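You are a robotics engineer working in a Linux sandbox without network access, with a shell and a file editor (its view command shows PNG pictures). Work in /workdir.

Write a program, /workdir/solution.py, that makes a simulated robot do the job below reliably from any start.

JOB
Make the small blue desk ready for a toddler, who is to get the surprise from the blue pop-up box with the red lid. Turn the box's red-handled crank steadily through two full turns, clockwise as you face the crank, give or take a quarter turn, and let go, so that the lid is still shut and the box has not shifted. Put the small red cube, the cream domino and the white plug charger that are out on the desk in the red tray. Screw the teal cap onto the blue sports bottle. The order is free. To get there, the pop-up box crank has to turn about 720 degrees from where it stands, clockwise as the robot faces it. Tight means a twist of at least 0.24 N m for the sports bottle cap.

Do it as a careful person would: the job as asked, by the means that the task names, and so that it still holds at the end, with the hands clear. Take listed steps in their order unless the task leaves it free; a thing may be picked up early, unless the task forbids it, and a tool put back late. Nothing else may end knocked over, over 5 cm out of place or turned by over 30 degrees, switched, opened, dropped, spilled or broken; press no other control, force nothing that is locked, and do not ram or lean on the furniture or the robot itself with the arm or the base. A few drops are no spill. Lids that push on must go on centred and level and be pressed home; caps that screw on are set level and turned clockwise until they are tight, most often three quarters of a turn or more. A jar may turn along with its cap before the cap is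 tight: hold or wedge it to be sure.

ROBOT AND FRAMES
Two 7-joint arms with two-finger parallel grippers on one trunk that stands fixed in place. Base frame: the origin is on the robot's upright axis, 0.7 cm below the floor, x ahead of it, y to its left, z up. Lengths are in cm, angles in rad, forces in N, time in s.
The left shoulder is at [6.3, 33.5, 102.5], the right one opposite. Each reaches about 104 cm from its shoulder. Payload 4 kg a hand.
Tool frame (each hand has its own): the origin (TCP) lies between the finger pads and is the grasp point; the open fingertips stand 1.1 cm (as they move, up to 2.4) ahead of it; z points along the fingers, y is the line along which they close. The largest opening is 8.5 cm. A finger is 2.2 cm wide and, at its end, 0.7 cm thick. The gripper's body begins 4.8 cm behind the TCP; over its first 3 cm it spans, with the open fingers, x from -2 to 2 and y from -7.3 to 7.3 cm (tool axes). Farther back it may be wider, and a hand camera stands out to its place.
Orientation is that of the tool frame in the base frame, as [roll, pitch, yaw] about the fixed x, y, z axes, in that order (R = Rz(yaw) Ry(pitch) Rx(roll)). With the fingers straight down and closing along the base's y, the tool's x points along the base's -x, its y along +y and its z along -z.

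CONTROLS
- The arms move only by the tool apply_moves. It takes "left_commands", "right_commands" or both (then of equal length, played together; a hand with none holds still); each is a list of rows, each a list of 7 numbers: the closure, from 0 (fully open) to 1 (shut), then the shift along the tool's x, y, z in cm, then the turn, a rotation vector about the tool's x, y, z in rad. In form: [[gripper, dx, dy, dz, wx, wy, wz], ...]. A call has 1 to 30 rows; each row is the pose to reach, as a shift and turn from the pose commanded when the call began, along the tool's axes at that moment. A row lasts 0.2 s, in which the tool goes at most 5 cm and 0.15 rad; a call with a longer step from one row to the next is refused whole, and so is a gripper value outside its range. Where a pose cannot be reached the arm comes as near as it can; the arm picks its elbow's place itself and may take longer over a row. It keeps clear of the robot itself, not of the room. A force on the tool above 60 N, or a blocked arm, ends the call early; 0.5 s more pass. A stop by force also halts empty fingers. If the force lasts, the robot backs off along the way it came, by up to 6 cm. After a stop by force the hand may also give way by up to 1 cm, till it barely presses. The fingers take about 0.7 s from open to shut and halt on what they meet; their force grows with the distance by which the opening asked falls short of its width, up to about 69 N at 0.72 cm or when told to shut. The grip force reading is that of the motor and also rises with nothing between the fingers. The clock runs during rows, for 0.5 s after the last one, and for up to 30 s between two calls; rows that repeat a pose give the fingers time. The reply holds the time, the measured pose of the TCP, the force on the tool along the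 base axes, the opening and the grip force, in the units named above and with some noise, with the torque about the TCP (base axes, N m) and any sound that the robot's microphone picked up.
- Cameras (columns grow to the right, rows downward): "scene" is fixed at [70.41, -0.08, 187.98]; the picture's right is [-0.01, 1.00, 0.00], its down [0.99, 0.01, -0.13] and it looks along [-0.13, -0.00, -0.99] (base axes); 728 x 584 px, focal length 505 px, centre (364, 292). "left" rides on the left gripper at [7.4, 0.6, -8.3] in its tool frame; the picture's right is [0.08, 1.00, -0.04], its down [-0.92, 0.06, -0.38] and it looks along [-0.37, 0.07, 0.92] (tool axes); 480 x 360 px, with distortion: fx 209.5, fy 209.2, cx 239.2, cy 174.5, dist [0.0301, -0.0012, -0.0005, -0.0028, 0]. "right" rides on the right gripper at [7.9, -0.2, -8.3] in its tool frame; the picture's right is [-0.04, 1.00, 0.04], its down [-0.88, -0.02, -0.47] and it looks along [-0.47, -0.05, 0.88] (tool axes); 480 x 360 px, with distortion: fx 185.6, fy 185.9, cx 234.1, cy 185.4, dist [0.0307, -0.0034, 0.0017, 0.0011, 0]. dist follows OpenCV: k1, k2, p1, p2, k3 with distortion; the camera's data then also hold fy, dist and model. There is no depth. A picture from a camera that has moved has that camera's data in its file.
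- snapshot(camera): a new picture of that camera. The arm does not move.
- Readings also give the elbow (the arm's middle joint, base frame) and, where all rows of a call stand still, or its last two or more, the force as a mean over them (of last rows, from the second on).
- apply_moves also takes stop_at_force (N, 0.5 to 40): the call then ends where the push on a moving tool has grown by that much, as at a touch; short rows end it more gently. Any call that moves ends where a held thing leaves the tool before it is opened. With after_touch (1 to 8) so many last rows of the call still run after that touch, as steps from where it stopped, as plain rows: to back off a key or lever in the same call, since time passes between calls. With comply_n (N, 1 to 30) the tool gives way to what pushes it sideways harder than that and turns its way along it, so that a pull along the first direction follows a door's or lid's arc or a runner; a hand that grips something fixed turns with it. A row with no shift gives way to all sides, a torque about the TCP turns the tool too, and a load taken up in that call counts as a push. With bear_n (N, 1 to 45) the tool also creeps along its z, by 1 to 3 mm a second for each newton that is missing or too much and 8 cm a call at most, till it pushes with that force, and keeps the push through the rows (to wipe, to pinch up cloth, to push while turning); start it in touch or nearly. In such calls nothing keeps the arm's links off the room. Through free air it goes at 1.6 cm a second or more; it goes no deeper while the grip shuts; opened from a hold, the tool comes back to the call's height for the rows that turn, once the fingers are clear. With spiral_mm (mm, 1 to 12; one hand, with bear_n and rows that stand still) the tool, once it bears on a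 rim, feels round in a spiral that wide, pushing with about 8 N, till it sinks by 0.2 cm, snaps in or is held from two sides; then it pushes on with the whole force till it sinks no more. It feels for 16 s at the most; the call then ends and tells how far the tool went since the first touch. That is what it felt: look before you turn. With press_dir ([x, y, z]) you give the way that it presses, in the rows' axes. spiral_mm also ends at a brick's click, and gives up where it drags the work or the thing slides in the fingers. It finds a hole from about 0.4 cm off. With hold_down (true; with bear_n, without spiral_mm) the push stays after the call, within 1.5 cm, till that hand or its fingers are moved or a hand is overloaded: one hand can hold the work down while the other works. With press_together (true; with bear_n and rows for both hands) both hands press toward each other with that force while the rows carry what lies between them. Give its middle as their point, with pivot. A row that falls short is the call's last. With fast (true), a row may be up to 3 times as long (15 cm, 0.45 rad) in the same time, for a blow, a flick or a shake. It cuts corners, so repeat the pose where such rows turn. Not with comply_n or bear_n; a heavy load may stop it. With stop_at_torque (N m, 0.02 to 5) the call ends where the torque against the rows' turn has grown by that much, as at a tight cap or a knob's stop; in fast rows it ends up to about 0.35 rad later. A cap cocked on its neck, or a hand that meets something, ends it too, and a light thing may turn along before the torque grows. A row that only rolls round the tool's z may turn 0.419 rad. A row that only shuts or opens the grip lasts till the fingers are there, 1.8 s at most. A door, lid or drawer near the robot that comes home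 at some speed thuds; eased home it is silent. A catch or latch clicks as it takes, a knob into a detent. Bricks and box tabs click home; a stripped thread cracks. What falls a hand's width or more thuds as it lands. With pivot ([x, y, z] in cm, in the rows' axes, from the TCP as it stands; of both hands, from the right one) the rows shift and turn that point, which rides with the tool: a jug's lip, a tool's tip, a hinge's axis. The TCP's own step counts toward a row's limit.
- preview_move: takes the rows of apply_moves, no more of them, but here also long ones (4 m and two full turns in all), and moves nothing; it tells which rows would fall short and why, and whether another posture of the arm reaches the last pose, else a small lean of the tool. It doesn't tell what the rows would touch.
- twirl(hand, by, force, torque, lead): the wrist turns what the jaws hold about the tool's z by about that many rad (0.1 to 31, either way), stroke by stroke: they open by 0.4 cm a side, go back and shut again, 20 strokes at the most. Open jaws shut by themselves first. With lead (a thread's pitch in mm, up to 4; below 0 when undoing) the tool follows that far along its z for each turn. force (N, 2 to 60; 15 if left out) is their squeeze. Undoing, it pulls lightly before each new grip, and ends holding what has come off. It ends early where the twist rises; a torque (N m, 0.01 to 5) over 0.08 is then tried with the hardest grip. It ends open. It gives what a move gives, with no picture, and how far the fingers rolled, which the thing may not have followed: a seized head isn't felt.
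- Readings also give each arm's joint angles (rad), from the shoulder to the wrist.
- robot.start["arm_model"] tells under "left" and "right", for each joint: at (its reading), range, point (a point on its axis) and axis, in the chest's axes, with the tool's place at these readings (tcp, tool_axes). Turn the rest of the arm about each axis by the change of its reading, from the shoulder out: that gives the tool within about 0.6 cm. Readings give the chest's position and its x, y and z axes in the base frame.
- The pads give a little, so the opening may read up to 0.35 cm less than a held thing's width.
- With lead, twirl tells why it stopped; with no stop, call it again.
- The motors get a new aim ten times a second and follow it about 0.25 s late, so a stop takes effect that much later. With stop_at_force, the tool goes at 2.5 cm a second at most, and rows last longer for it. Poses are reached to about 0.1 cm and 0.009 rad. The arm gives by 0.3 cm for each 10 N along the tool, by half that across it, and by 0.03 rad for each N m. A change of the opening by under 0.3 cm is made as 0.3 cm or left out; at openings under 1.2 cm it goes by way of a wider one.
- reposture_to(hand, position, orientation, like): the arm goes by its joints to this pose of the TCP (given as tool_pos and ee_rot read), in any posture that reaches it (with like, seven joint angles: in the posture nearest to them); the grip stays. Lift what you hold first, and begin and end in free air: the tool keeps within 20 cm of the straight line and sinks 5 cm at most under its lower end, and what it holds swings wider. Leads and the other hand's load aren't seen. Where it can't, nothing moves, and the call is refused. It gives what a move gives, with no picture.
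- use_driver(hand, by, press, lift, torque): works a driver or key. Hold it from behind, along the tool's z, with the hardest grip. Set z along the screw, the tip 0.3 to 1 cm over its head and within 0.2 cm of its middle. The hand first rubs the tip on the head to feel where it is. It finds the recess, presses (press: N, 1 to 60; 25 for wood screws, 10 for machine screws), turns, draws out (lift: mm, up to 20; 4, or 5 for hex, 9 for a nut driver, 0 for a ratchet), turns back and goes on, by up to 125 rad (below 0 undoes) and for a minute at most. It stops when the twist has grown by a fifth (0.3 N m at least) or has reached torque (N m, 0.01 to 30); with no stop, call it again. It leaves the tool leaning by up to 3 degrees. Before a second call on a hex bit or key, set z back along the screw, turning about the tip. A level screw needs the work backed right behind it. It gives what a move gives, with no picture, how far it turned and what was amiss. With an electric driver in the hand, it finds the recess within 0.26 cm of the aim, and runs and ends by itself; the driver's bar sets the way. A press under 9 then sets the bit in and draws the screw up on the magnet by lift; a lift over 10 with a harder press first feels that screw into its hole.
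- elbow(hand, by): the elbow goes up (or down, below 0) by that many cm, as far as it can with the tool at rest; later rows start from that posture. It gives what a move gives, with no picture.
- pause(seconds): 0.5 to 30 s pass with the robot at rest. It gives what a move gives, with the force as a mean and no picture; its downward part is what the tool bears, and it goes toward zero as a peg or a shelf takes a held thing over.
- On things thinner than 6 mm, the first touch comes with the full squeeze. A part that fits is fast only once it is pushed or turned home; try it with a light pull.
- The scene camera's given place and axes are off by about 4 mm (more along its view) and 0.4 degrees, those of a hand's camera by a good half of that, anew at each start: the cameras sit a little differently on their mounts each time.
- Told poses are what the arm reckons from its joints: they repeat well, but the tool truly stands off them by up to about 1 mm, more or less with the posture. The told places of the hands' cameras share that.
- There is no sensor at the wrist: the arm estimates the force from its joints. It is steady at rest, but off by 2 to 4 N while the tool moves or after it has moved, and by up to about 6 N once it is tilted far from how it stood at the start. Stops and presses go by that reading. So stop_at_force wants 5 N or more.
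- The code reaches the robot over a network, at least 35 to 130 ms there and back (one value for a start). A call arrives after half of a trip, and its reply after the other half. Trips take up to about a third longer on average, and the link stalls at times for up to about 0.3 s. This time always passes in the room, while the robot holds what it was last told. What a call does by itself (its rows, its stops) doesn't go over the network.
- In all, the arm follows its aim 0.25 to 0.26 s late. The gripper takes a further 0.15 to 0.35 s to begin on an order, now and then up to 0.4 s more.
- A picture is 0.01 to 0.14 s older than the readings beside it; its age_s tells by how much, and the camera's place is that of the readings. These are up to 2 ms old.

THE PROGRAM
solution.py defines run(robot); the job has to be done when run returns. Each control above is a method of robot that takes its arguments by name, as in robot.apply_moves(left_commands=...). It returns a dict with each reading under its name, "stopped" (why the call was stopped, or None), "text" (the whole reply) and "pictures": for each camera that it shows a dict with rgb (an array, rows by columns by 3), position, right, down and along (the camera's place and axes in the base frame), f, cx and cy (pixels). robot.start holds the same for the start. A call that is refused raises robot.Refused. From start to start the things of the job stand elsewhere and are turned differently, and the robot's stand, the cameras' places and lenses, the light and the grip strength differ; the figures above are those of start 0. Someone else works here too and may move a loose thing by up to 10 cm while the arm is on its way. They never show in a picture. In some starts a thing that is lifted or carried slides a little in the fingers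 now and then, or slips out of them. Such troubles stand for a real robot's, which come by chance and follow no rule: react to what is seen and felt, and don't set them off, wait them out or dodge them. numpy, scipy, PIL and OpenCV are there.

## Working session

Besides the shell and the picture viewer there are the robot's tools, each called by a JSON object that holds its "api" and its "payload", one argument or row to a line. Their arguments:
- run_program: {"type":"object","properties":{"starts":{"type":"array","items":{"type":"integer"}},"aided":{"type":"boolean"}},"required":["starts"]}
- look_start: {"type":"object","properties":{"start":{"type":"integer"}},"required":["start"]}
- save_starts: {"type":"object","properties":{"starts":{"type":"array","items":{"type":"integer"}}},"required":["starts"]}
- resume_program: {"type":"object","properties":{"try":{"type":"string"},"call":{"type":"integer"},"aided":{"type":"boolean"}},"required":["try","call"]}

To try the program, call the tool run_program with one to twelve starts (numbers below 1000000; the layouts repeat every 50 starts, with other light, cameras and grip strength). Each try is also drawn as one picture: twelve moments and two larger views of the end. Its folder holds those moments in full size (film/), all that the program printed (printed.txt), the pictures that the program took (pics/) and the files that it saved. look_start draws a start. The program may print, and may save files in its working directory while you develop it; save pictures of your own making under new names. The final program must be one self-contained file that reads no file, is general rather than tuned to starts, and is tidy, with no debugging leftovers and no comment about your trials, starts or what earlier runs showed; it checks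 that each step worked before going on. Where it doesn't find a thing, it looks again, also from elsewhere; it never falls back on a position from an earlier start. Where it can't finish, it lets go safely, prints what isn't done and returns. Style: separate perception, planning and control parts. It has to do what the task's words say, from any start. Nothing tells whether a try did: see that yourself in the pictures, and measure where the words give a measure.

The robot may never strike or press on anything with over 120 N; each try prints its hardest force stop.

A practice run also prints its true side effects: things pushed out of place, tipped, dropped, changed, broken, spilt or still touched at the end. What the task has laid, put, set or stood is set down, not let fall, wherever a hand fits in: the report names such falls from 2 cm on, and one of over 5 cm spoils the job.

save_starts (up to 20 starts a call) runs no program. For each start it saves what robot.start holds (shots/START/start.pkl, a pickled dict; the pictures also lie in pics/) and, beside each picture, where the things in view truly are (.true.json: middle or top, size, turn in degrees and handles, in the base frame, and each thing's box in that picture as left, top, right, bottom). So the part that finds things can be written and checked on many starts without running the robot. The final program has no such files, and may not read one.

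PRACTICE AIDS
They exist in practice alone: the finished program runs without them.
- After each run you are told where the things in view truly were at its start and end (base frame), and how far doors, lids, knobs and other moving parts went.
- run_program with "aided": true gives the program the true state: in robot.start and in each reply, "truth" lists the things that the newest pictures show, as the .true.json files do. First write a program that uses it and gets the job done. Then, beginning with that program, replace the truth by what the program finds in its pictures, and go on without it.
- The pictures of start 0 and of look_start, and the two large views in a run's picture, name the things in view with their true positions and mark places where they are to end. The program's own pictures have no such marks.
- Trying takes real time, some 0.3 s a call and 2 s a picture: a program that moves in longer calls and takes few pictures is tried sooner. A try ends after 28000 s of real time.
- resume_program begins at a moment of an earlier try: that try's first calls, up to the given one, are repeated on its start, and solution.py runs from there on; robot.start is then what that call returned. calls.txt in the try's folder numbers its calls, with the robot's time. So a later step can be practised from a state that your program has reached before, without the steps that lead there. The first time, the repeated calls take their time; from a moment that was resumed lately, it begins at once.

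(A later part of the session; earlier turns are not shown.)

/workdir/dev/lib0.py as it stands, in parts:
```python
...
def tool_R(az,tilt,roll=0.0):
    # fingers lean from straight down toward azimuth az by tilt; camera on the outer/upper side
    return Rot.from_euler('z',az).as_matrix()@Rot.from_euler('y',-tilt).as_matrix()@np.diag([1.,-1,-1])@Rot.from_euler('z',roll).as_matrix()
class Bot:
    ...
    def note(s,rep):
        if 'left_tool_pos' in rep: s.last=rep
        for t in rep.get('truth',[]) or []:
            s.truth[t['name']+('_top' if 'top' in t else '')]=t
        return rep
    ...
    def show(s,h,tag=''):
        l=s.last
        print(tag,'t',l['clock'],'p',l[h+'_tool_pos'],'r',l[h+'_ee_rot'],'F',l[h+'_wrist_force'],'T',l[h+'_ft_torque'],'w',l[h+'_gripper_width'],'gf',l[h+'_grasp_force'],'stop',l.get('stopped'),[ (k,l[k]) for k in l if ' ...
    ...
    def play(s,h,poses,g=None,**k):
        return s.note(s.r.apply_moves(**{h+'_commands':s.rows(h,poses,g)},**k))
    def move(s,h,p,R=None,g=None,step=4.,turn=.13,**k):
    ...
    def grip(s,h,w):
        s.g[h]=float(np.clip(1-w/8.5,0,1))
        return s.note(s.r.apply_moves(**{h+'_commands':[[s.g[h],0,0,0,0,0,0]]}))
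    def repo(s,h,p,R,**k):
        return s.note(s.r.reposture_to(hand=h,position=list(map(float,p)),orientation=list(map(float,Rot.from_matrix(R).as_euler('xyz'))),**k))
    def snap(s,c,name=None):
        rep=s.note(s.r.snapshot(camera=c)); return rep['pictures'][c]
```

```bash
cd /workdir; ls runs/002_start0 runs/002_start0/*/; cat runs/002_start0/calls.txt | cut -c1-200 | head -5; cut -c1-400 runs/002_start0/printed.txt | sed -n '2,22p;40,42p;58,70p'; cat > dev/mont.py <<'E'
import sys,cv2,numpy as np
out=sys.argv[1]; cols=int(sys.argv[2]); sc=float(sys.argv[3])
ims=[]
for f in sys.argv[4:]:
    im=cv2.imread(f); im=cv2.resize(im,None,fx=sc,fy=sc,interpolation=cv2.INTER_CUBIC if sc>1 else cv2.INTER_AREA)
    cv2.putText(im,f.split('/')[-1][:-4],(3,14),0,.45,(0,255,255),1); ims.append(im)
H=max(i.shape[0] for i in ims);W=max(i.shape[1] for i in ims)
ims=[cv2.copyMakeBorder(i,0,H-i.shape[0],0,W-i.shape[1],0) for i in ims]
while len(ims)%cols: ims.append(ims[0]*0)
cv2.imwrite(out,np.vstack([np.hstack(ims[i:i+cols]) for i in range(0,len(ims),cols)]))
E
python3 dev/mont.py v/a.png 3 1.2 runs/002_start0/pics/*right.png
```

```text
runs/002_start0:
calls.txt
film
film.png
pics
printed.txt
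solution.py

runs/002_start0/film/:
00_0s.png
01_0s.png
02_8s.png
03_8s.png
04_13s.png
05_13s.png
06_19s.png
07_19s.png
08_25s.png
09_25s.png
10_25s.png
11_25s.png

runs/002_start0/pics/:
000_left.json
000_left.png
000_right.json
000_right.png
000_scene.json
000_scene.png
004_right.json
004_right.png
006_right.json
006_right.png
009_right.json
009_right.png
012_right.json
012_right.png
015_right.json
015_right.png
018_right.json
018_right.png
021_right.json
021_right.png
1 8.1 s reposture_to
2 9.6 s apply_moves
3 9.7 s snapshot
4 11.1 s apply_moves
5 11.1 s snapshot
clock: 8.1
left_tool_pos: [32.18, 19.59, 119.09]
left_ee_rot: [-3.14, 0.002, -3.14]
left_wrist_force: [0.2, 0.3, 0.1]
left_ft_torque: [-0.12, -0.01, -0.05]
left_gripper_width: 8.53
left_grasp_force: 0.1
left_joint angles: [0.525, -0.04, 0.052, 1.435, 0.002, 1.744, 2.669]
left_elbow: [4.79, 34.32, 144.51]
right_tool_pos: [44.99, -25.02, 111.96]
right_ee_rot: [-3.14, 0.0, 0.0]
right_wrist_force: [0.3, -0.5, 0.1]
right_ft_torque: [0.03, 0.17, -0.03]
right_gripper_width: 8.53
right_grasp_force: 0.0
right_joint angles: [0.483, 0.201, 0.367, 1.407, -0.073, 1.548, -0.12]
right_elbow: [13.89, -29.49, 143.68]
chest position: [-0.01, -0.01, 102.48]
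chest axes: [[1.0, 0.0, 0.0], [0.0, 1.0, 0.0], [0.0, 0.0, 1.0]] ['stopped', 'text', 'clock', 'left_tool_pos', 'left_ee_rot', 'left_wrist_force', 'left_ft_torque', 'left_gripper_width', 'left_grasp_force', 'left_joint angles', 'left_elbow', 'right_tool_pos', 'right_ee_rot', 'right_wrist_force', 'right_ft_torque', 'right_gripper_width', 'right_grasp_force', 'right_joint angles', 'right_elbow', 'ches
clock: 9.6
left_tool_pos: [32.17, 19.59, 119.1]
chest axes: [[1.0, 0.0, 0.0001], [0.0, 1.0, 0.0001], [-0.0001, -0.0001, 1.0]] ['stopped', 'text', 'clock', 'left_tool_pos', 'left_ee_rot', 'left_wrist_force', 'left_ft_torque', 'left_gripper_width', 'left_grasp_force', 'left_joint angles', 'left_elbow', 'right_tool_pos', 'right_ee_rot', 'right_wrist_force', 'right_ft_torque', 'right_gripper_width', 'right_grasp_force', 'right_joint angles', 'right
taken ['stopped', 'text', 'taken', 'truth', 'pictures']
 t 11.1 p [57.1, -22.36, 85.92] r [3.14, -0.353, -0.004] F [1.4, -0.3, -0.4] T [-0.1, 0.25, -0.07] w 8.53 gf 0.1 stop None []
```

View /workdir/v/a.png

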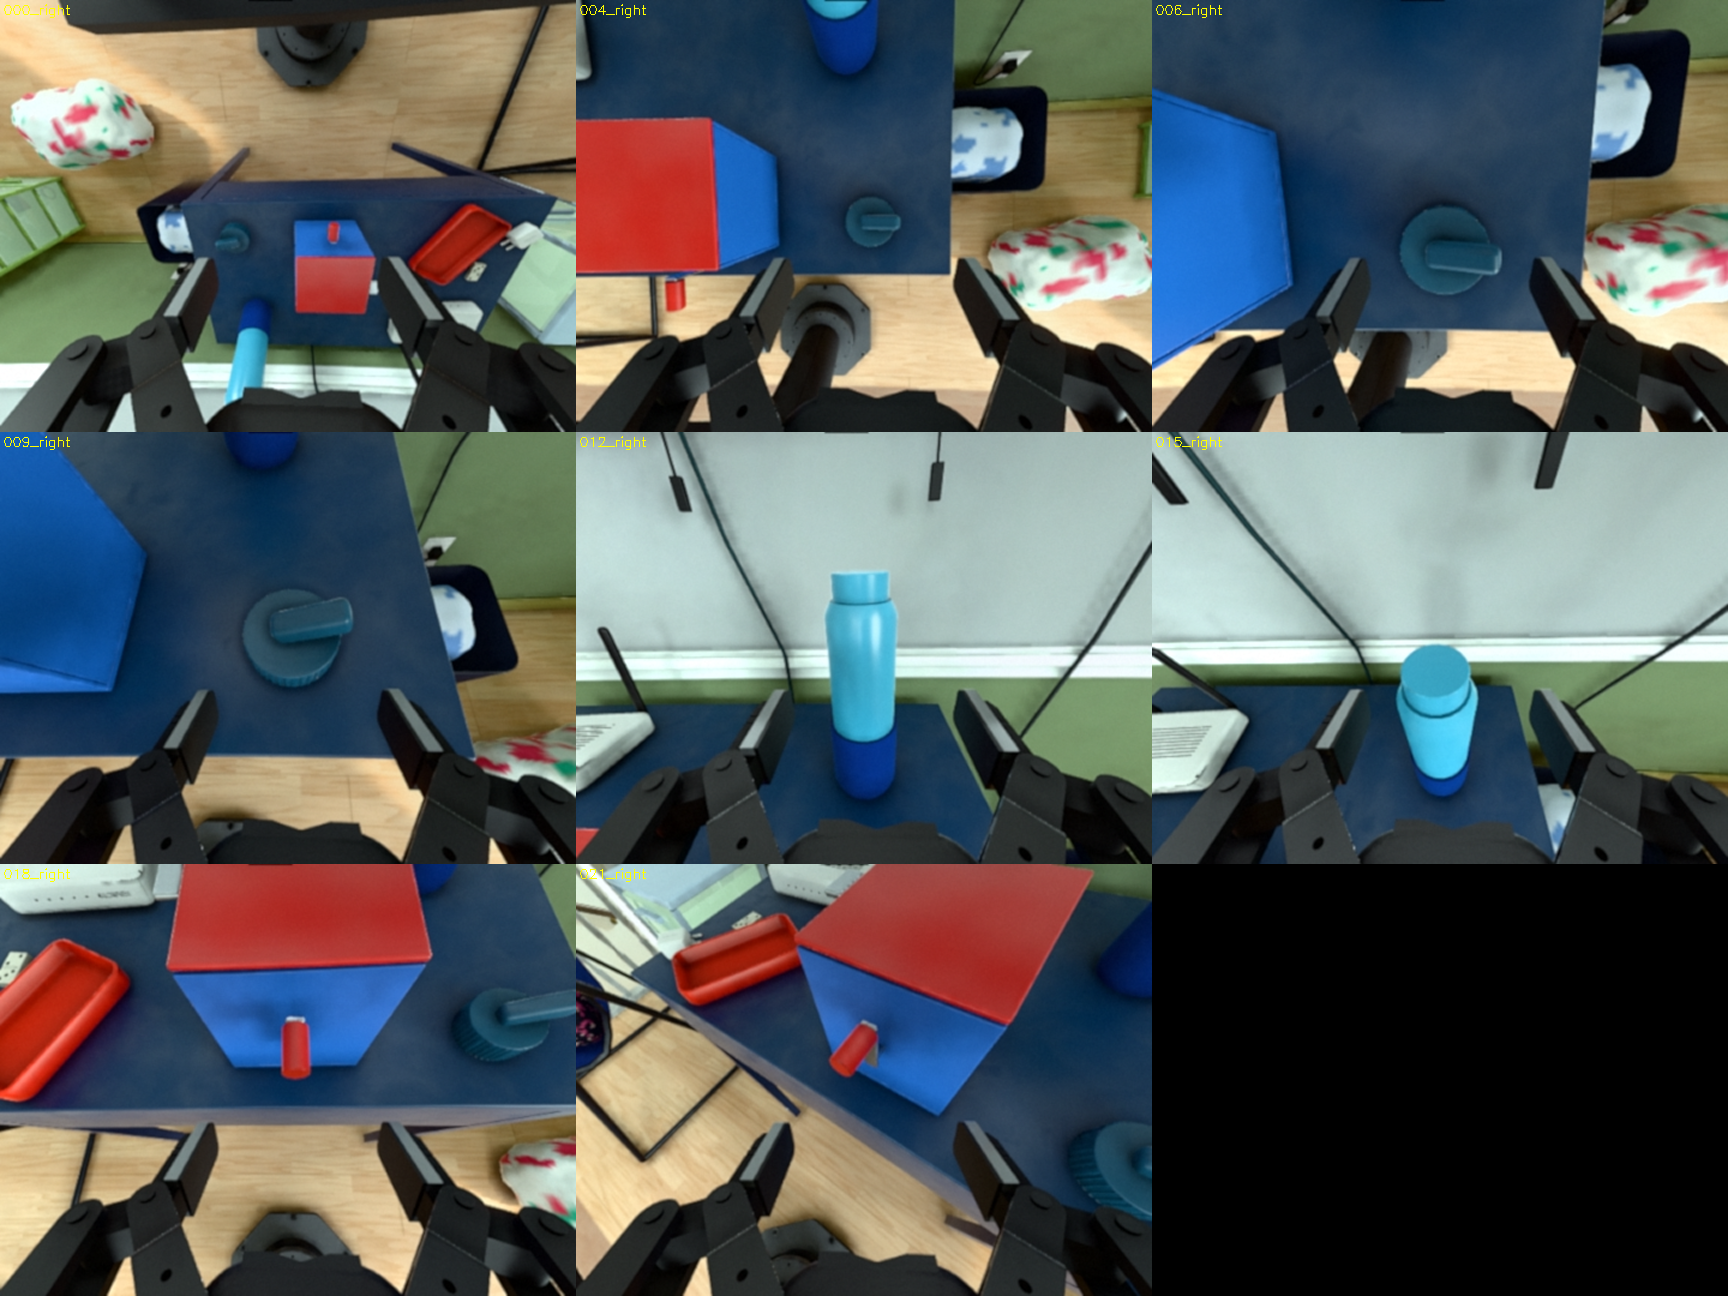

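View /workdir/runs/002_start0/film.png

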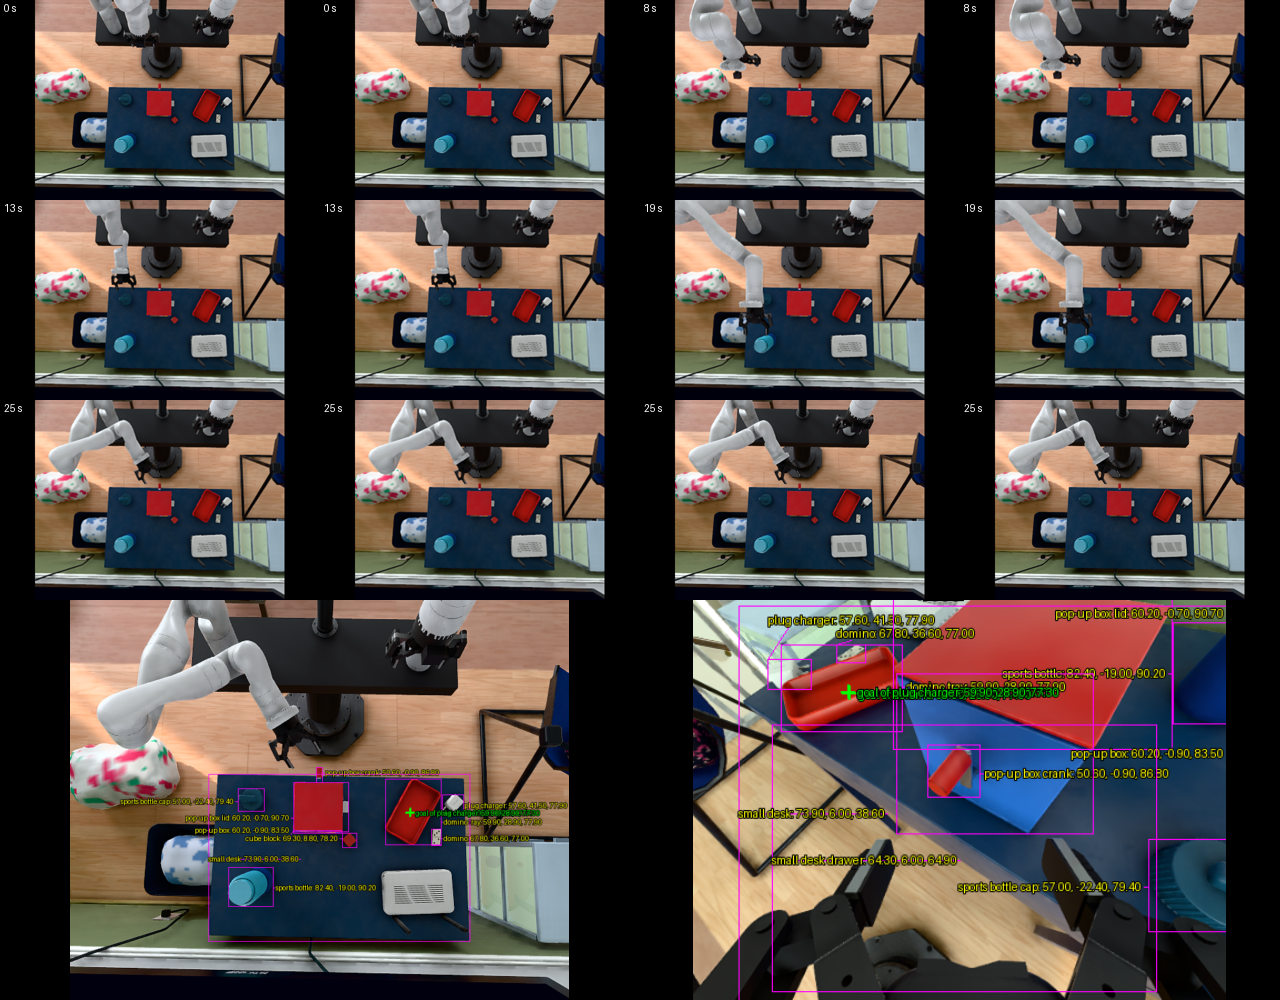

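```bash
cd /workdir; cat > dev/e2.py <<'E'
def run(robot):
    b=Bot(robot); T=b.truth; h='right'
    d=np.radians
    c=T['pop-up box crank']; H=np.array(c['handles'][0]); ax=np.array(c['axis']); ax/=np.linalg.norm(ax); az=np.arctan2(ax[1],ax[0]); r=H[2]-c['pivot'][2]
    R=tool_R(az,d(45))
    b.repo(h,[42,-25,112],tool_R(0,d(20)))
    b.move(h,H-R[:,2]*8+[0,0,6],R,g=.5); b.show(h)
    b.move(h,H-R[:,2]*3,R); b.move(h,H-ax*.2,R,step=1); b.show(h); b.move(h,H-ax*.2,R,step=1); b.show(h)
    for w in (2.4,2.0,1.7,1.4):
        b.grip(h,w); b.show(h,w)
    b.snap(h)
    C=H-ax*.2-[0,0,r]
    for k in range(8):
        P=[(C+Rot.from_rotvec(ax*d(90*k+10*i)).apply([0,0,r]),R) for i in range(1,10)]
        rep=b.play(h,P+P[-1:]*2); b.show(h,k); print(P[-1][0],T['pop-up box crank']['now'],T['pop-up box lid']['centre'])
        if k<3: b.snap(h)
    b.grip(h,4); b.move(h,H-R[:,2]*8+[0,0,3],R); print(rep['text'][-300:])
E
cat dev/lib0.py dev/e2.py > solution.py
```

```text
(no output)
```

{"api": "run_program", "payload": {
  "starts": [0],
  "aided": true
}}

```text
start 0: the program ran to its end; ended at 41 s after 23 calls; force stops 0; side effects: none; picture: runs/003_start0/film.png
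truly, at the start (base frame, cm): pop-up box crank middle [50.6, -0.9, 86.8], turned to 0.0 degrees (shut 0.0, open 360.0); cube block middle [69.3, 8.8, 78.2], turned -135.0 degrees; domino tray middle [59.9, 28.9, 77.9], turned -28.0 degrees; domino middle [67.8, 36.6, 77.0], turned 175.0 degrees; domino tray top [59.9, 28.9, 77.0], turned -28.0 degrees; plug charger middle [57.6, 41.5, 77.9], turned -42.0 degrees; sports bottle middle [82.4, -19.0, 90.2], turned -172.0 degrees; pop-up box lid middle [60.2, -0.7, 90.7], turned to 0.5 degrees (shut 0.0, open 115.0); pop-up box middle [60.2, -0.9, 83.5], turned 180.0 degrees; sports bottle cap middle [57.0, -22.4, 79.4], turned -90.0 degrees
truly, at the end (base frame, cm): pop-up box crank middle [51.4, -7.7, 84.1], turned to 87.2 degrees (shut 0.0, open 360.0); cube block middle [69.3, 8.8, 78.2], turned -135.0 degrees; domino tray middle [59.9, 28.9, 77.9], turned -28.0 degrees; domino middle [67.8, 36.6, 77.0], turned 175.0 degrees; domino tray top [59.9, 28.9, 77.0], turned -28.0 degrees; plug charger middle [57.6, 41.5, 77.9], turned -42.0 degrees; sports bottle middle [82.4, -19.0, 90.2], turned -172.0 degrees; pop-up box lid middle [60.7, -4.1, 90.7], turned to 0.1 degrees (shut 0.0, open 115.0); pop-up box middle [60.8, -4.3, 83.5], turned -177.0 degrees; sports bottle cap middle [57.0, -22.4, 79.4], turned -90.0 degrees; small desk drawer middle [64.3, 6.0, 64.9], slid to 0.0 (shut 0.0, open 31.8); small desk middle [73.9, 6.0, 38.6], turned -90.0 degrees
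truly, parts that move: pop-up box crank turns from 0 (shut) to 360 (open) degrees: 0 at the start, -1.7 to 87.2 on the way, 87.2 at the end; pop-up box lid turns from 0 (shut) to 115 (open) degrees: 0.5 at the start, 0.1 to 0.5 on the way, 0.1 at the end; small desk drawer slides from 0 (shut) to 318 (open) mm: 0 at the start, 0 to 0 on the way, 0 at the end
 t 11.4 p [49.62, -0.98, 87.71] r [-3.135, -0.791, 0.002] F [-0.4, 0.4, -0.4] T [-0.16, 0.0, -0.11] w 4.24 gf 0.0 stop None []
 t 12.2 p [49.61, -0.84, 87.74] r [3.135, -0.782, 0.002] F [0.6, -0.2, 0.3] T [-0.1, 0.1, -0.05] w 4.24 gf 0.1 stop None []
2.4 t 13.4 p [49.61, -0.85, 87.74] r [3.136, -0.782, 0.002] F [0.6, -0.3, 0.3] T [-0.09, 0.1, -0.06] w 2.35 gf 0.0 stop None []
2.0 t 14.6 p [49.61, -0.85, 87.74] r [3.135, -0.782, 0.002] F [0.7, -0.2, 0.2] T [-0.1, 0.1, -0.06] w 1.97 gf 0.0 stop None []
1.7 t 15.9 p [49.61, -0.85, 87.74] r [3.136, -0.782, 0.002] F [0.7, -0.2, 0.3] T [-0.08, 0.1, -0.06] w 1.67 gf 0.6 stop None []
1.4 t 17.1 p [49.61, -0.85, 87.74] r [3.136, -0.782, 0.002] F [0.7, -0.3, 0.5] T [-0.08, 0.11, -0.04] w 1.65 gf 13.9 stop None []
0 t 19.4 p [49.57, -4.63, 83.97] r [-3.14, -0.787, 0.0] F [-0.3, 0.6, -0.3] T [-0.18, -0.01, -0.05] w 1.35 gf 0.4 stop stopped in row 10 (right hand): the held thing left the tool; the commanded pose is now the measured one []
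[49.6 -4.6 84. ] -1.7 [60.2, -4.0, 90.7]
1 t 22.2 p [49.58, -0.92, 80.33] r [-3.14, -0.785, 0.0] F [1.7, 1.2, -0.7] T [-0.07, 0.09, -0.14] w 1.35 gf 0.1 stop None []
[49.6 -0.9 80.3] -1.7 [60.2, -4.0, 90.7]
2 t 25.0 p [49.59, 2.76, 83.98] r [-3.14, -0.785, 0.0] F [0.8, -0.1, -1.9] T [-0.07, -0.03, -0.09] w 1.35 gf 0.0 stop None []
[49.6  2.8 84. ] -1.7 [60.2, -4.0, 90.7]
3 t 27.8 p [49.63, -0.79, 87.7] r [-3.14, -0.785, 0.0] F [-0.1, 0.9, -1.1] T [-0.29, 0.16, -0.23] w 1.35 gf 0.1 stop None []
[49.6 -0.9 87.7] -1.7 [60.2, -4.0, 90.7]
4 t 30.6 p [49.59, -4.68, 83.98] r [-3.14, -0.785, 0.0] F [0.7, -0.5, 0.0] T [0.12, 0.15, 0.18] w 1.35 gf 0.1 stop None []
[49.6 -4.6 84. ] 87.2 [60.7, -4.1, 90.7]
5 t 33.4 p [49.65, -0.91, 80.27] r [3.136, -0.785, 0.0] F [-0.2, 0.7, -0.4] T [-0.17, -0.12, -0.11] w 1.35 gf 0.0 stop None []
[49.6 -0.9 80.3] 87.2 [60.7, -4.1, 90.7]
6 t 36.1 p [49.57, 2.85, 84.06] r [3.136, -0.785, -0.002] F [0.5, 0.4, -1.3] T [-0.1, 0.03, -0.22] w 1.35 gf 0.1 stop None []
[49.6  2.8 84. ] 87.2 [60.7, -4.1, 90.7]
7 t 38.9 p [49.6, -0.91, 87.69] r [-3.135, -0.785, -0.002] F [-0.2, 0.6, -1.7] T [-0.28, 0.02, 0.01] w 1.35 gf 0.0 stop None []
[49.6 -0.9 87.7] 87.2 [60.7, -4.1, 90.7]
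 1.35
right_grasp_force: 0.0
right_joint angles: [-1.538, -1.834, -0.969, 2.028, -1.808, 1.471, 0.274]
right_elbow: [3.8, 7.4, 91.0]
right joints allow a turn about the tool's z of: [2.269, -2.967]
chest position: [-0.01, -0.01, 102.48]
chest axes: [[1.0, 0.0, 0.0], [0.0, 1.0, 0.0], [0.0, 0.0, 1.0]]
```

```bash
cd /workdir; D=$(ls -d runs/* | tail -1); cut -c1-220 $D/printed.txt | head -16;  python3 dev/mont.py v/a.png 2 1 $(ls $D/pics/*right.png | tail -4)
```

```text
 t 9.1 p [44.18, -0.84, 99.31] r [3.131, -0.785, 0.003] F [0.3, 0.8, -0.1] T [-0.07, 0.23, -0.27] w 4.24 gf 0.1 stop None []
 t 11.4 p [49.62, -0.98, 87.71] r [-3.135, -0.791, 0.002] F [-0.4, 0.4, -0.4] T [-0.16, 0.0, -0.11] w 4.24 gf 0.0 stop None []
 t 12.2 p [49.61, -0.84, 87.74] r [3.135, -0.782, 0.002] F [0.6, -0.2, 0.3] T [-0.1, 0.1, -0.05] w 4.24 gf 0.1 stop None []
2.4 t 13.4 p [49.61, -0.85, 87.74] r [3.136, -0.782, 0.002] F [0.6, -0.3, 0.3] T [-0.09, 0.1, -0.06] w 2.35 gf 0.0 stop None []
2.0 t 14.6 p [49.61, -0.85, 87.74] r [3.135, -0.782, 0.002] F [0.7, -0.2, 0.2] T [-0.1, 0.1, -0.06] w 1.97 gf 0.0 stop None []
1.7 t 15.9 p [49.61, -0.85, 87.74] r [3.136, -0.782, 0.002] F [0.7, -0.2, 0.3] T [-0.08, 0.1, -0.06] w 1.67 gf 0.6 stop None []
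1.4 t 17.1 p [49.61, -0.85, 87.74] r [3.136, -0.782, 0.002] F [0.7, -0.3, 0.5] T [-0.08, 0.11, -0.04] w 1.65 gf 13.9 stop None []
0 t 19.4 p [49.57, -4.63, 83.97] r [-3.14, -0.787, 0.0] F [-0.3, 0.6, -0.3] T [-0.18, -0.01, -0.05] w 1.35 gf 0.4 stop stopped in row 10 (right hand): the held thing left the tool; the commanded pose is now the measured 
[49.6 -4.6 84. ] -1.7 [60.2, -4.0, 90.7]
1 t 22.2 p [49.58, -0.92, 80.33] r [-3.14, -0.785, 0.0] F [1.7, 1.2, -0.7] T [-0.07, 0.09, -0.14] w 1.35 gf 0.1 stop None []
[49.6 -0.9 80.3] -1.7 [60.2, -4.0, 90.7]
2 t 25.0 p [49.59, 2.76, 83.98] r [-3.14, -0.785, 0.0] F [0.8, -0.1, -1.9] T [-0.07, -0.03, -0.09] w 1.35 gf 0.0 stop None []
[49.6  2.8 84. ] -1.7 [60.2, -4.0, 90.7]
3 t 27.8 p [49.63, -0.79, 87.7] r [-3.14, -0.785, 0.0] F [-0.1, 0.9, -1.1] T [-0.29, 0.16, -0.23] w 1.35 gf 0.1 stop None []
[49.6 -0.9 87.7] -1.7 [60.2, -4.0, 90.7]
4 t 30.6 p [49.59, -4.68, 83.98] r [-3.14, -0.785, 0.0] F [0.7, -0.5, 0.0] T [0.12, 0.15, 0.18] w 1.35 gf 0.1 stop None []
```

View /workdir/v/a.png

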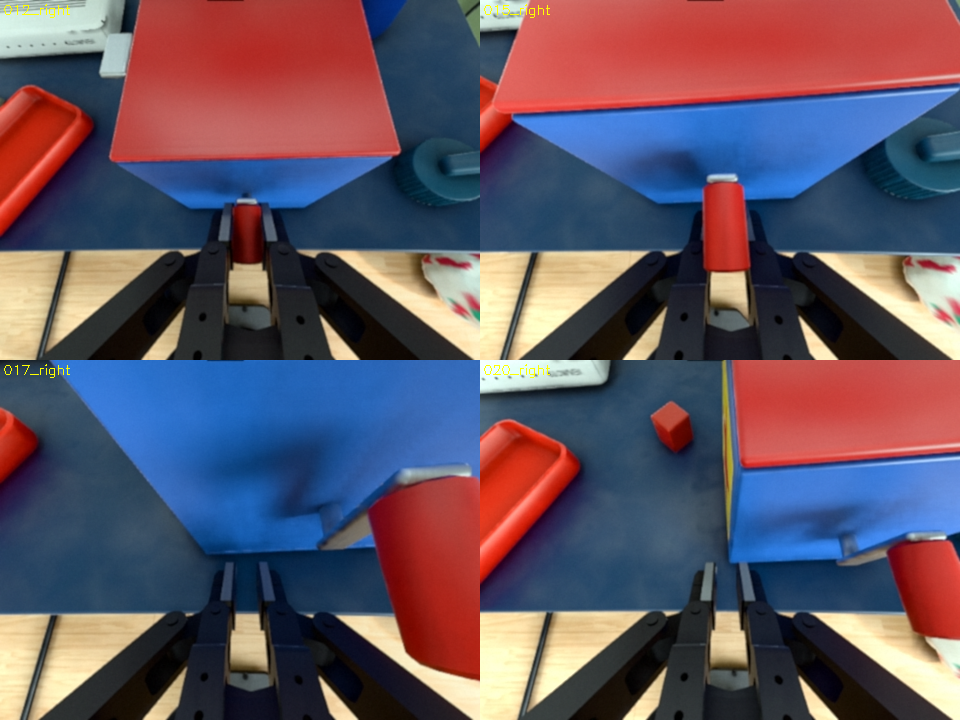

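```bash
cd /workdir; cat > dev/e3.py <<'E'
def run(robot):
    b=Bot(robot); T=b.truth; h='right'
    d=np.radians
    cap=T['sports bottle cap']; bo=T['sports bottle']
    y=d(cap['yaw']); c=np.array(cap['centre'])-np.array([np.cos(y),np.sin(y),0])*(cap['size'][0]-cap['size'][1])/2; z0=cap['foot_top_z'][0]; c[2]=z0+2.0
    R=tool_R(d(0),d(65))
    b.repo(h,[45,-25,112],tool_R(0,d(20)))
    b.move(h,c-R[:,2]*8+[0,0,2],R); b.show(h); b.snap(h)
    b.move(h,c,R,step=1.5); b.move(h,c,R,step=1); b.show(h); b.snap(h)
    b.grip(h,6.4); b.show(h); b.snap(h)
    B=np.array(bo['centre']); B[2]=bo['foot_top_z'][1]
    b.move(h,c+[0,0,10],R);b.show(h)
    az=np.arctan2(B[1]+33.5,B[0]-6.3)
    R=tool_R(az+d(35),d(65))
    b.move(h,[c[0]+10,c[1],B[2]+6],R);b.show(h)
    b.move(h,B+[0,0,4],R);b.move(h,B+[0,0,3],R);b.show(h); b.snap(h)
    b.repo('left',[50,22,112],tool_R(0,d(30)))
    b.move('left',B+[-9,13,-2],tool_R(d(-55),d(90))); b.show('left'); b.snap('left')
    rep=b.move(h,B+[0,0,-2],R,step=.25,stop_at_force=6);b.show(h); b.snap(h); b.snap('left')
E
cat dev/lib0.py dev/e3.py > solution.py
```

```text
(no output)
```

{"api": "run_program", "payload": {
  "starts": [0],
  "aided": true
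}}

```text
start 0: the program ran to its end; ended at 37 s after 19 calls; force stops 0; side effects: sports bottle is still touched; picture: runs/004_start0/film.png
truly, at the start (base frame, cm): pop-up box crank middle [50.6, -0.9, 86.8], turned to 0.0 degrees (shut 0.0, open 360.0); cube block middle [69.3, 8.8, 78.2], turned -135.0 degrees; domino tray middle [59.9, 28.9, 77.9], turned -28.0 degrees; domino middle [67.8, 36.6, 77.0], turned 175.0 degrees; domino tray top [59.9, 28.9, 77.0], turned -28.0 degrees; plug charger middle [57.6, 41.5, 77.9], turned -42.0 degrees; sports bottle middle [82.4, -19.0, 90.2], turned -172.0 degrees; pop-up box lid middle [60.2, -0.7, 90.7], turned to 0.5 degrees (shut 0.0, open 115.0); pop-up box middle [60.2, -0.9, 83.5], turned 180.0 degrees; sports bottle cap middle [57.0, -22.4, 79.4], turned -90.0 degrees
truly, at the end (base frame, cm): pop-up box crank middle [50.6, -0.9, 86.8], turned to 0.0 degrees (shut 0.0, open 360.0); cube block middle [69.3, 8.8, 78.2], turned -135.0 degrees; domino tray middle [59.9, 28.9, 77.9], turned -28.0 degrees; domino middle [67.8, 36.6, 77.0], turned 175.0 degrees; domino tray top [59.9, 28.9, 77.0], turned -28.0 degrees; plug charger middle [57.6, 41.5, 77.9], turned -42.0 degrees; sports bottle middle [82.4, -19.0, 90.2], turned -172.0 degrees; pop-up box lid middle [60.2, -0.7, 90.7], turned to 0.1 degrees (shut 0.0, open 115.0); pop-up box middle [60.2, -0.9, 83.5], turned 180.0 degrees; sports bottle cap middle [57.0, -22.4, 79.4], turned -90.0 degrees; small desk middle [73.9, 6.0, 38.6], turned -90.0 degrees; router middle [85.5, 29.8, 86.3], turned -87.0 degrees
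truly, parts that move: pop-up box crank turns from 0 (shut) to 360 (open) degrees: 0 at the start, 0 to 0 on the way, 0 at the end; pop-up box lid turns from 0 (shut) to 115 (open) degrees: 0.5 at the start, 0.1 to 0.5 on the way, 0.1 at the end; small desk drawer slides from 0 (shut) to 318 (open) mm: 0 at the start, 0 to 0 on the way, 0 at the end
 t 10.0 p [48.17, -22.93, 93.04] r [-3.136, -0.874, -0.011] F [1.4, 0.9, -0.7] T [-0.09, 0.24, -0.04] w 8.53 gf 0.1 stop None []
 t 12.2 p [50.33, -22.51, 90.32] r [3.135, -0.913, -0.002] F [0.7, 0.5, -1.2] T [-0.34, 0.1, -0.04] w 8.53 gf 0.0 stop None []
 t 13.4 p [50.33, -22.51, 90.32] r [3.136, -0.913, -0.002] F [0.6, 0.5, -1.5] T [-0.34, 0.08, -0.05] w 6.45 gf 0.0 stop None []
 t 14.4 p [57.05, -22.17, 88.66] r [3.142, -1.134, -0.003] F [0.6, 1.0, -1.0] T [-0.15, 0.11, -0.02] w 6.4 gf 0.0 stop None []
 t 17.1 p [66.96, -22.05, 109.72] r [3.138, -1.138, 0.805] F [0.0, 0.6, -1.9] T [0.15, -0.32, -0.02] w 6.45 gf 0.1 stop None []
 t 20.0 p [82.33, -19.07, 106.89] r [3.137, -1.137, 0.801] F [-0.5, 0.5, -1.0] T [-0.1, -0.11, -0.13] w 6.45 gf 0.1 stop None []
 t 32.1 p [73.56, -5.86, 101.81] r [-3.087, -1.566, -1.009] F [-3.5, 3.0, 2.0] T [0.41, 0.19, 0.5] w 8.53 gf 0.0 stop None []
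 t 37.2 p [82.46, -19.0, 102.35] r [3.134, -1.138, 0.805] F [0.8, 1.8, -1.0] T [-0.19, -0.36, -0.27] w 6.48 gf 3.1 stop stopped in row 21 (right hand): the force on the tool changed by as much as was asked; the commanded pose now lies on the row's line, as far along as the tool got []
```

```bash
cd /workdir; D=$(ls -d runs/* | tail -1); tail -3 $D/calls.txt; python3 dev/mont.py v/a.png 3 1 $(ls $D/pics/*.png | tail -6)
```

```text
17 37.2 s apply_moves
18 37.2 s snapshot
19 37.3 s snapshot
```

View /workdir/v/a.png

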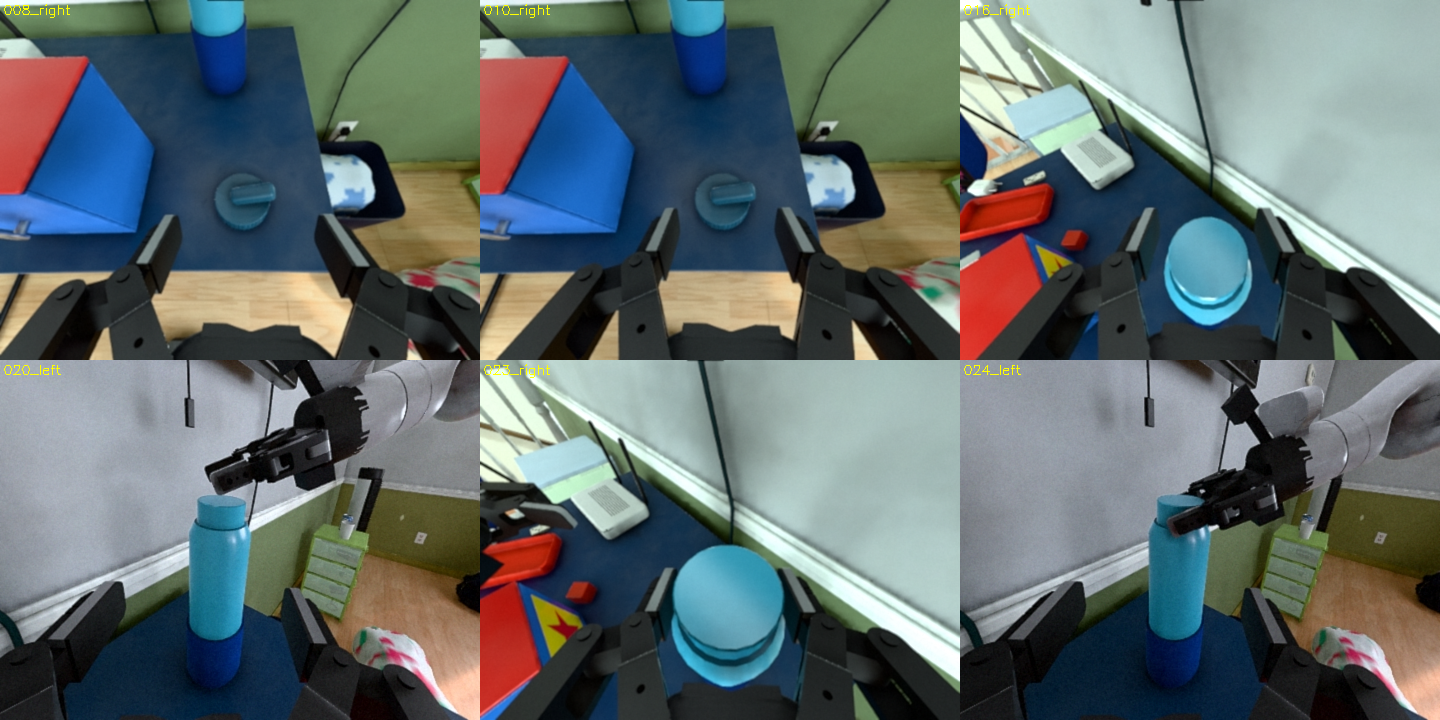

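```bash
cd /workdir; sed -i 's/d(65)/d(45)/g; s/c-R\[:,2\]\*8+\[0,0,2\]/c+[-3,0,6]/; s/b.repo(h,\[45,-25,112\],tool_R(0,d(20)))/b.repo(h,[48,-25,112],tool_R(0,d(20)),like=[.3,.1,0,1.5,0,1.3,-1.2]); print(b.last["right_joint angles"])/' dev/e3.py; cat dev/lib0.py dev/e3.py > solution.py
```

```text
(no output)
```

{"api": "run_program", "payload": {
  "starts": [0],
  "aided": true
}}

```text
start 0: the program ran to its end; ended at 38 s after 19 calls; force stops 0; side effects: sports bottle/cap is still touched; picture: runs/005_start0/film.png
truly, at the start (base frame, cm): pop-up box crank middle [50.6, -0.9, 86.8], turned to 0.0 degrees (shut 0.0, open 360.0); cube block middle [69.3, 8.8, 78.2], turned -135.0 degrees; domino tray middle [59.9, 28.9, 77.9], turned -28.0 degrees; domino middle [67.8, 36.6, 77.0], turned 175.0 degrees; domino tray top [59.9, 28.9, 77.0], turned -28.0 degrees; plug charger middle [57.6, 41.5, 77.9], turned -42.0 degrees; sports bottle middle [82.4, -19.0, 90.2], turned -172.0 degrees; pop-up box lid middle [60.2, -0.7, 90.7], turned to 0.5 degrees (shut 0.0, open 115.0); pop-up box middle [60.2, -0.9, 83.5], turned 180.0 degrees; sports bottle cap middle [57.0, -22.4, 79.4], turned -90.0 degrees
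truly, at the end (base frame, cm): pop-up box crank middle [50.6, -0.9, 86.8], turned to 0.0 degrees (shut 0.0, open 360.0); cube block middle [69.3, 8.8, 78.2], turned -135.0 degrees; domino tray middle [59.9, 28.9, 77.9], turned -28.0 degrees; domino middle [67.8, 36.6, 77.0], turned 175.0 degrees; domino tray top [59.9, 28.9, 77.0], turned -28.0 degrees; plug charger middle [57.6, 41.5, 77.9], turned -42.0 degrees; sports bottle middle [82.4, -19.0, 90.2], turned -172.0 degrees; sports bottle cap middle [82.7, -18.9, 105.2], turned -45.0 degrees; pop-up box lid middle [60.2, -0.7, 90.7], turned to 0.1 degrees (shut 0.0, open 115.0); pop-up box middle [60.2, -0.9, 83.5], turned 180.0 degrees; small desk middle [73.9, 6.0, 38.6], turned -90.0 degrees; router middle [85.5, 29.8, 86.3], turned -87.0 degrees
truly, parts that move: pop-up box crank turns from 0 (shut) to 360 (open) degrees: 0 at the start, 0 to 0 on the way, 0 at the end; pop-up box lid turns from 0 (shut) to 115 (open) degrees: 0.5 at the start, 0.1 to 0.5 on the way, 0.1 at the end; small desk drawer slides from 0 (shut) to 318 (open) mm: 0 at the start, 0 to 0 on the way, 0 at the end
[-0.389, 0.059, -0.668, 1.632, 0.14, 1.133, -0.307]
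 t 12.4 p [54.18, -22.07, 84.64] r [3.138, -0.787, -0.004] F [-0.2, 0.2, -0.5] T [-0.07, -0.05, -0.16] w 8.53 gf 0.1 stop None []
 t 14.7 p [57.01, -22.06, 78.58] r [-3.134, -0.787, -0.002] F [-0.1, 1.2, -0.3] T [-0.21, 0.09, -0.13] w 8.53 gf 0.0 stop None []
 t 16.2 p [56.99, -22.02, 78.67] r [-3.131, -0.787, -0.003] F [0.0, 1.0, 1.2] T [-0.02, 0.05, 0.02] w 7.45 gf 56.0 stop None []
 t 17.4 p [57.02, -22.18, 88.55] r [3.134, -0.789, -0.004] F [0.7, -0.2, -0.9] T [0.1, -0.18, -0.03] w 7.45 gf 55.6 stop None []
 t 19.5 p [67.08, -22.07, 109.82] r [-3.134, -0.784, 0.805] F [-0.2, 1.6, -2.0] T [-0.36, -0.28, -0.3] w 7.48 gf 54.9 stop None []
 t 22.1 p [82.37, -19.04, 106.89] r [3.138, -0.782, 0.805] F [0.0, 1.0, -1.6] T [-0.25, -0.22, -0.06] w 7.24 gf 66.7 stop None []
 t 34.2 p [73.53, -5.86, 101.8] r [1.155, -1.567, 1.032] F [-3.7, 4.9, 3.1] T [0.6, 0.35, 0.19] w 8.53 gf 0.0 stop None []
 t 37.8 p [82.44, -18.95, 104.21] r [3.133, -0.793, 0.808] F [-0.8, 0.4, -0.5] T [-0.21, -0.26, -0.17] w 7.24 gf 66.0 stop stopped in row 15 (right hand): the force on the tool changed by as much as was asked; the commanded pose now lies on the row's line, as far along as the tool got []
```

```bash
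cd /workdir; D=$(ls -d runs/* | tail -1); tail -3 $D/calls.txt; python3 dev/mont.py v/a.png 3 1 $(ls $D/pics/*.png | tail -6)
```

```text
17 37.8 s apply_moves
18 37.9 s snapshot
19 37.9 s snapshot
```

View /workdir/v/a.png

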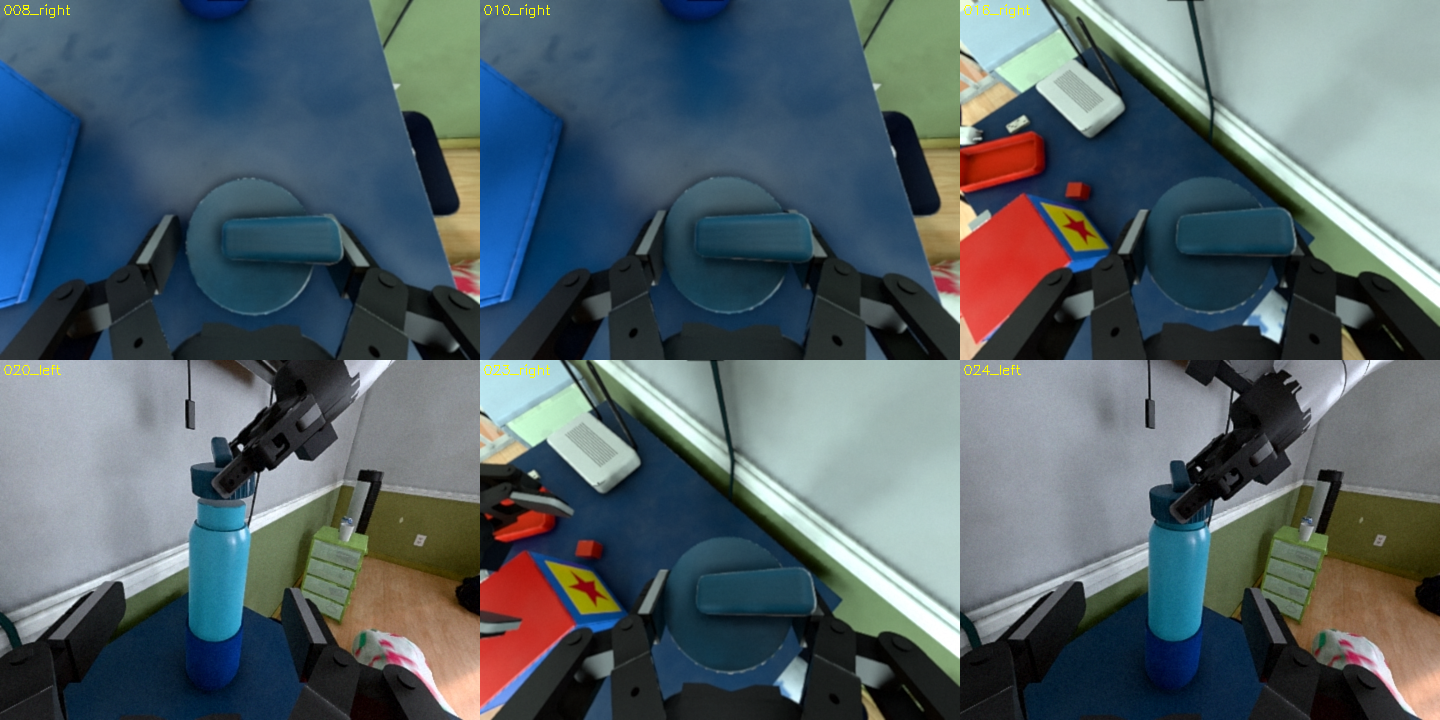

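```bash
cd /workdir; cat > dev/e4.py <<'E'
def run(robot):
    b=Bot(robot); T=b.truth; h='right'
    d=np.radians
    b.note(robot.pause(seconds=.5)); b.snap('left')
    def tr(tag):
        c=T['sports bottle cap'];o=T['sports bottle'];l=b.last
        print(tag,'cap',c['foot_top_z'][0],c['yaw'],c['tilt'],'bot',o['centre'][:2],o['yaw'],o['tilt'],'z',l['right_tool_pos'][2],'yaw',round(np.degrees(l['right_ee_rot'][2])),'F',l['right_wrist_force'],'T',l['right_ft_torque'][2],'w',l['right_gripper_width'],(l['stopped'] or '')[:80],[ (k,l[k]) for k in l if 'sound' in k or 'heard' in k])
    B=np.array(T['sports bottle']['centre']); B[2]=103.8
    az=np.arctan2(B[1]+33.5,B[0]-6.3)
    b.grip(h,8.5); tr('open')
    b.move('left',B+[-14,30,-2],tool_R(d(-55),d(90)))
    for k in range(7):
        b.move(h,B,tool_R(az+d(40),d(75)));b.move(h,B,tool_R(az+d(40),d(75))); tr('back')
        b.grip(h,6.4); tr('grip')
        for j in range(2):
            P=[(B,tool_R(az+d(40-40*j-5*i),d(75))) for i in range(1,9)]
            b.play(h,P+P[-1:]*3); tr('turn')
        b.grip(h,8.5)
    b.move(h,B+[-8,0,5]); b.snap('left')
E
cat dev/lib0.py dev/e4.py > solution.py
```

```text
(no output)
```

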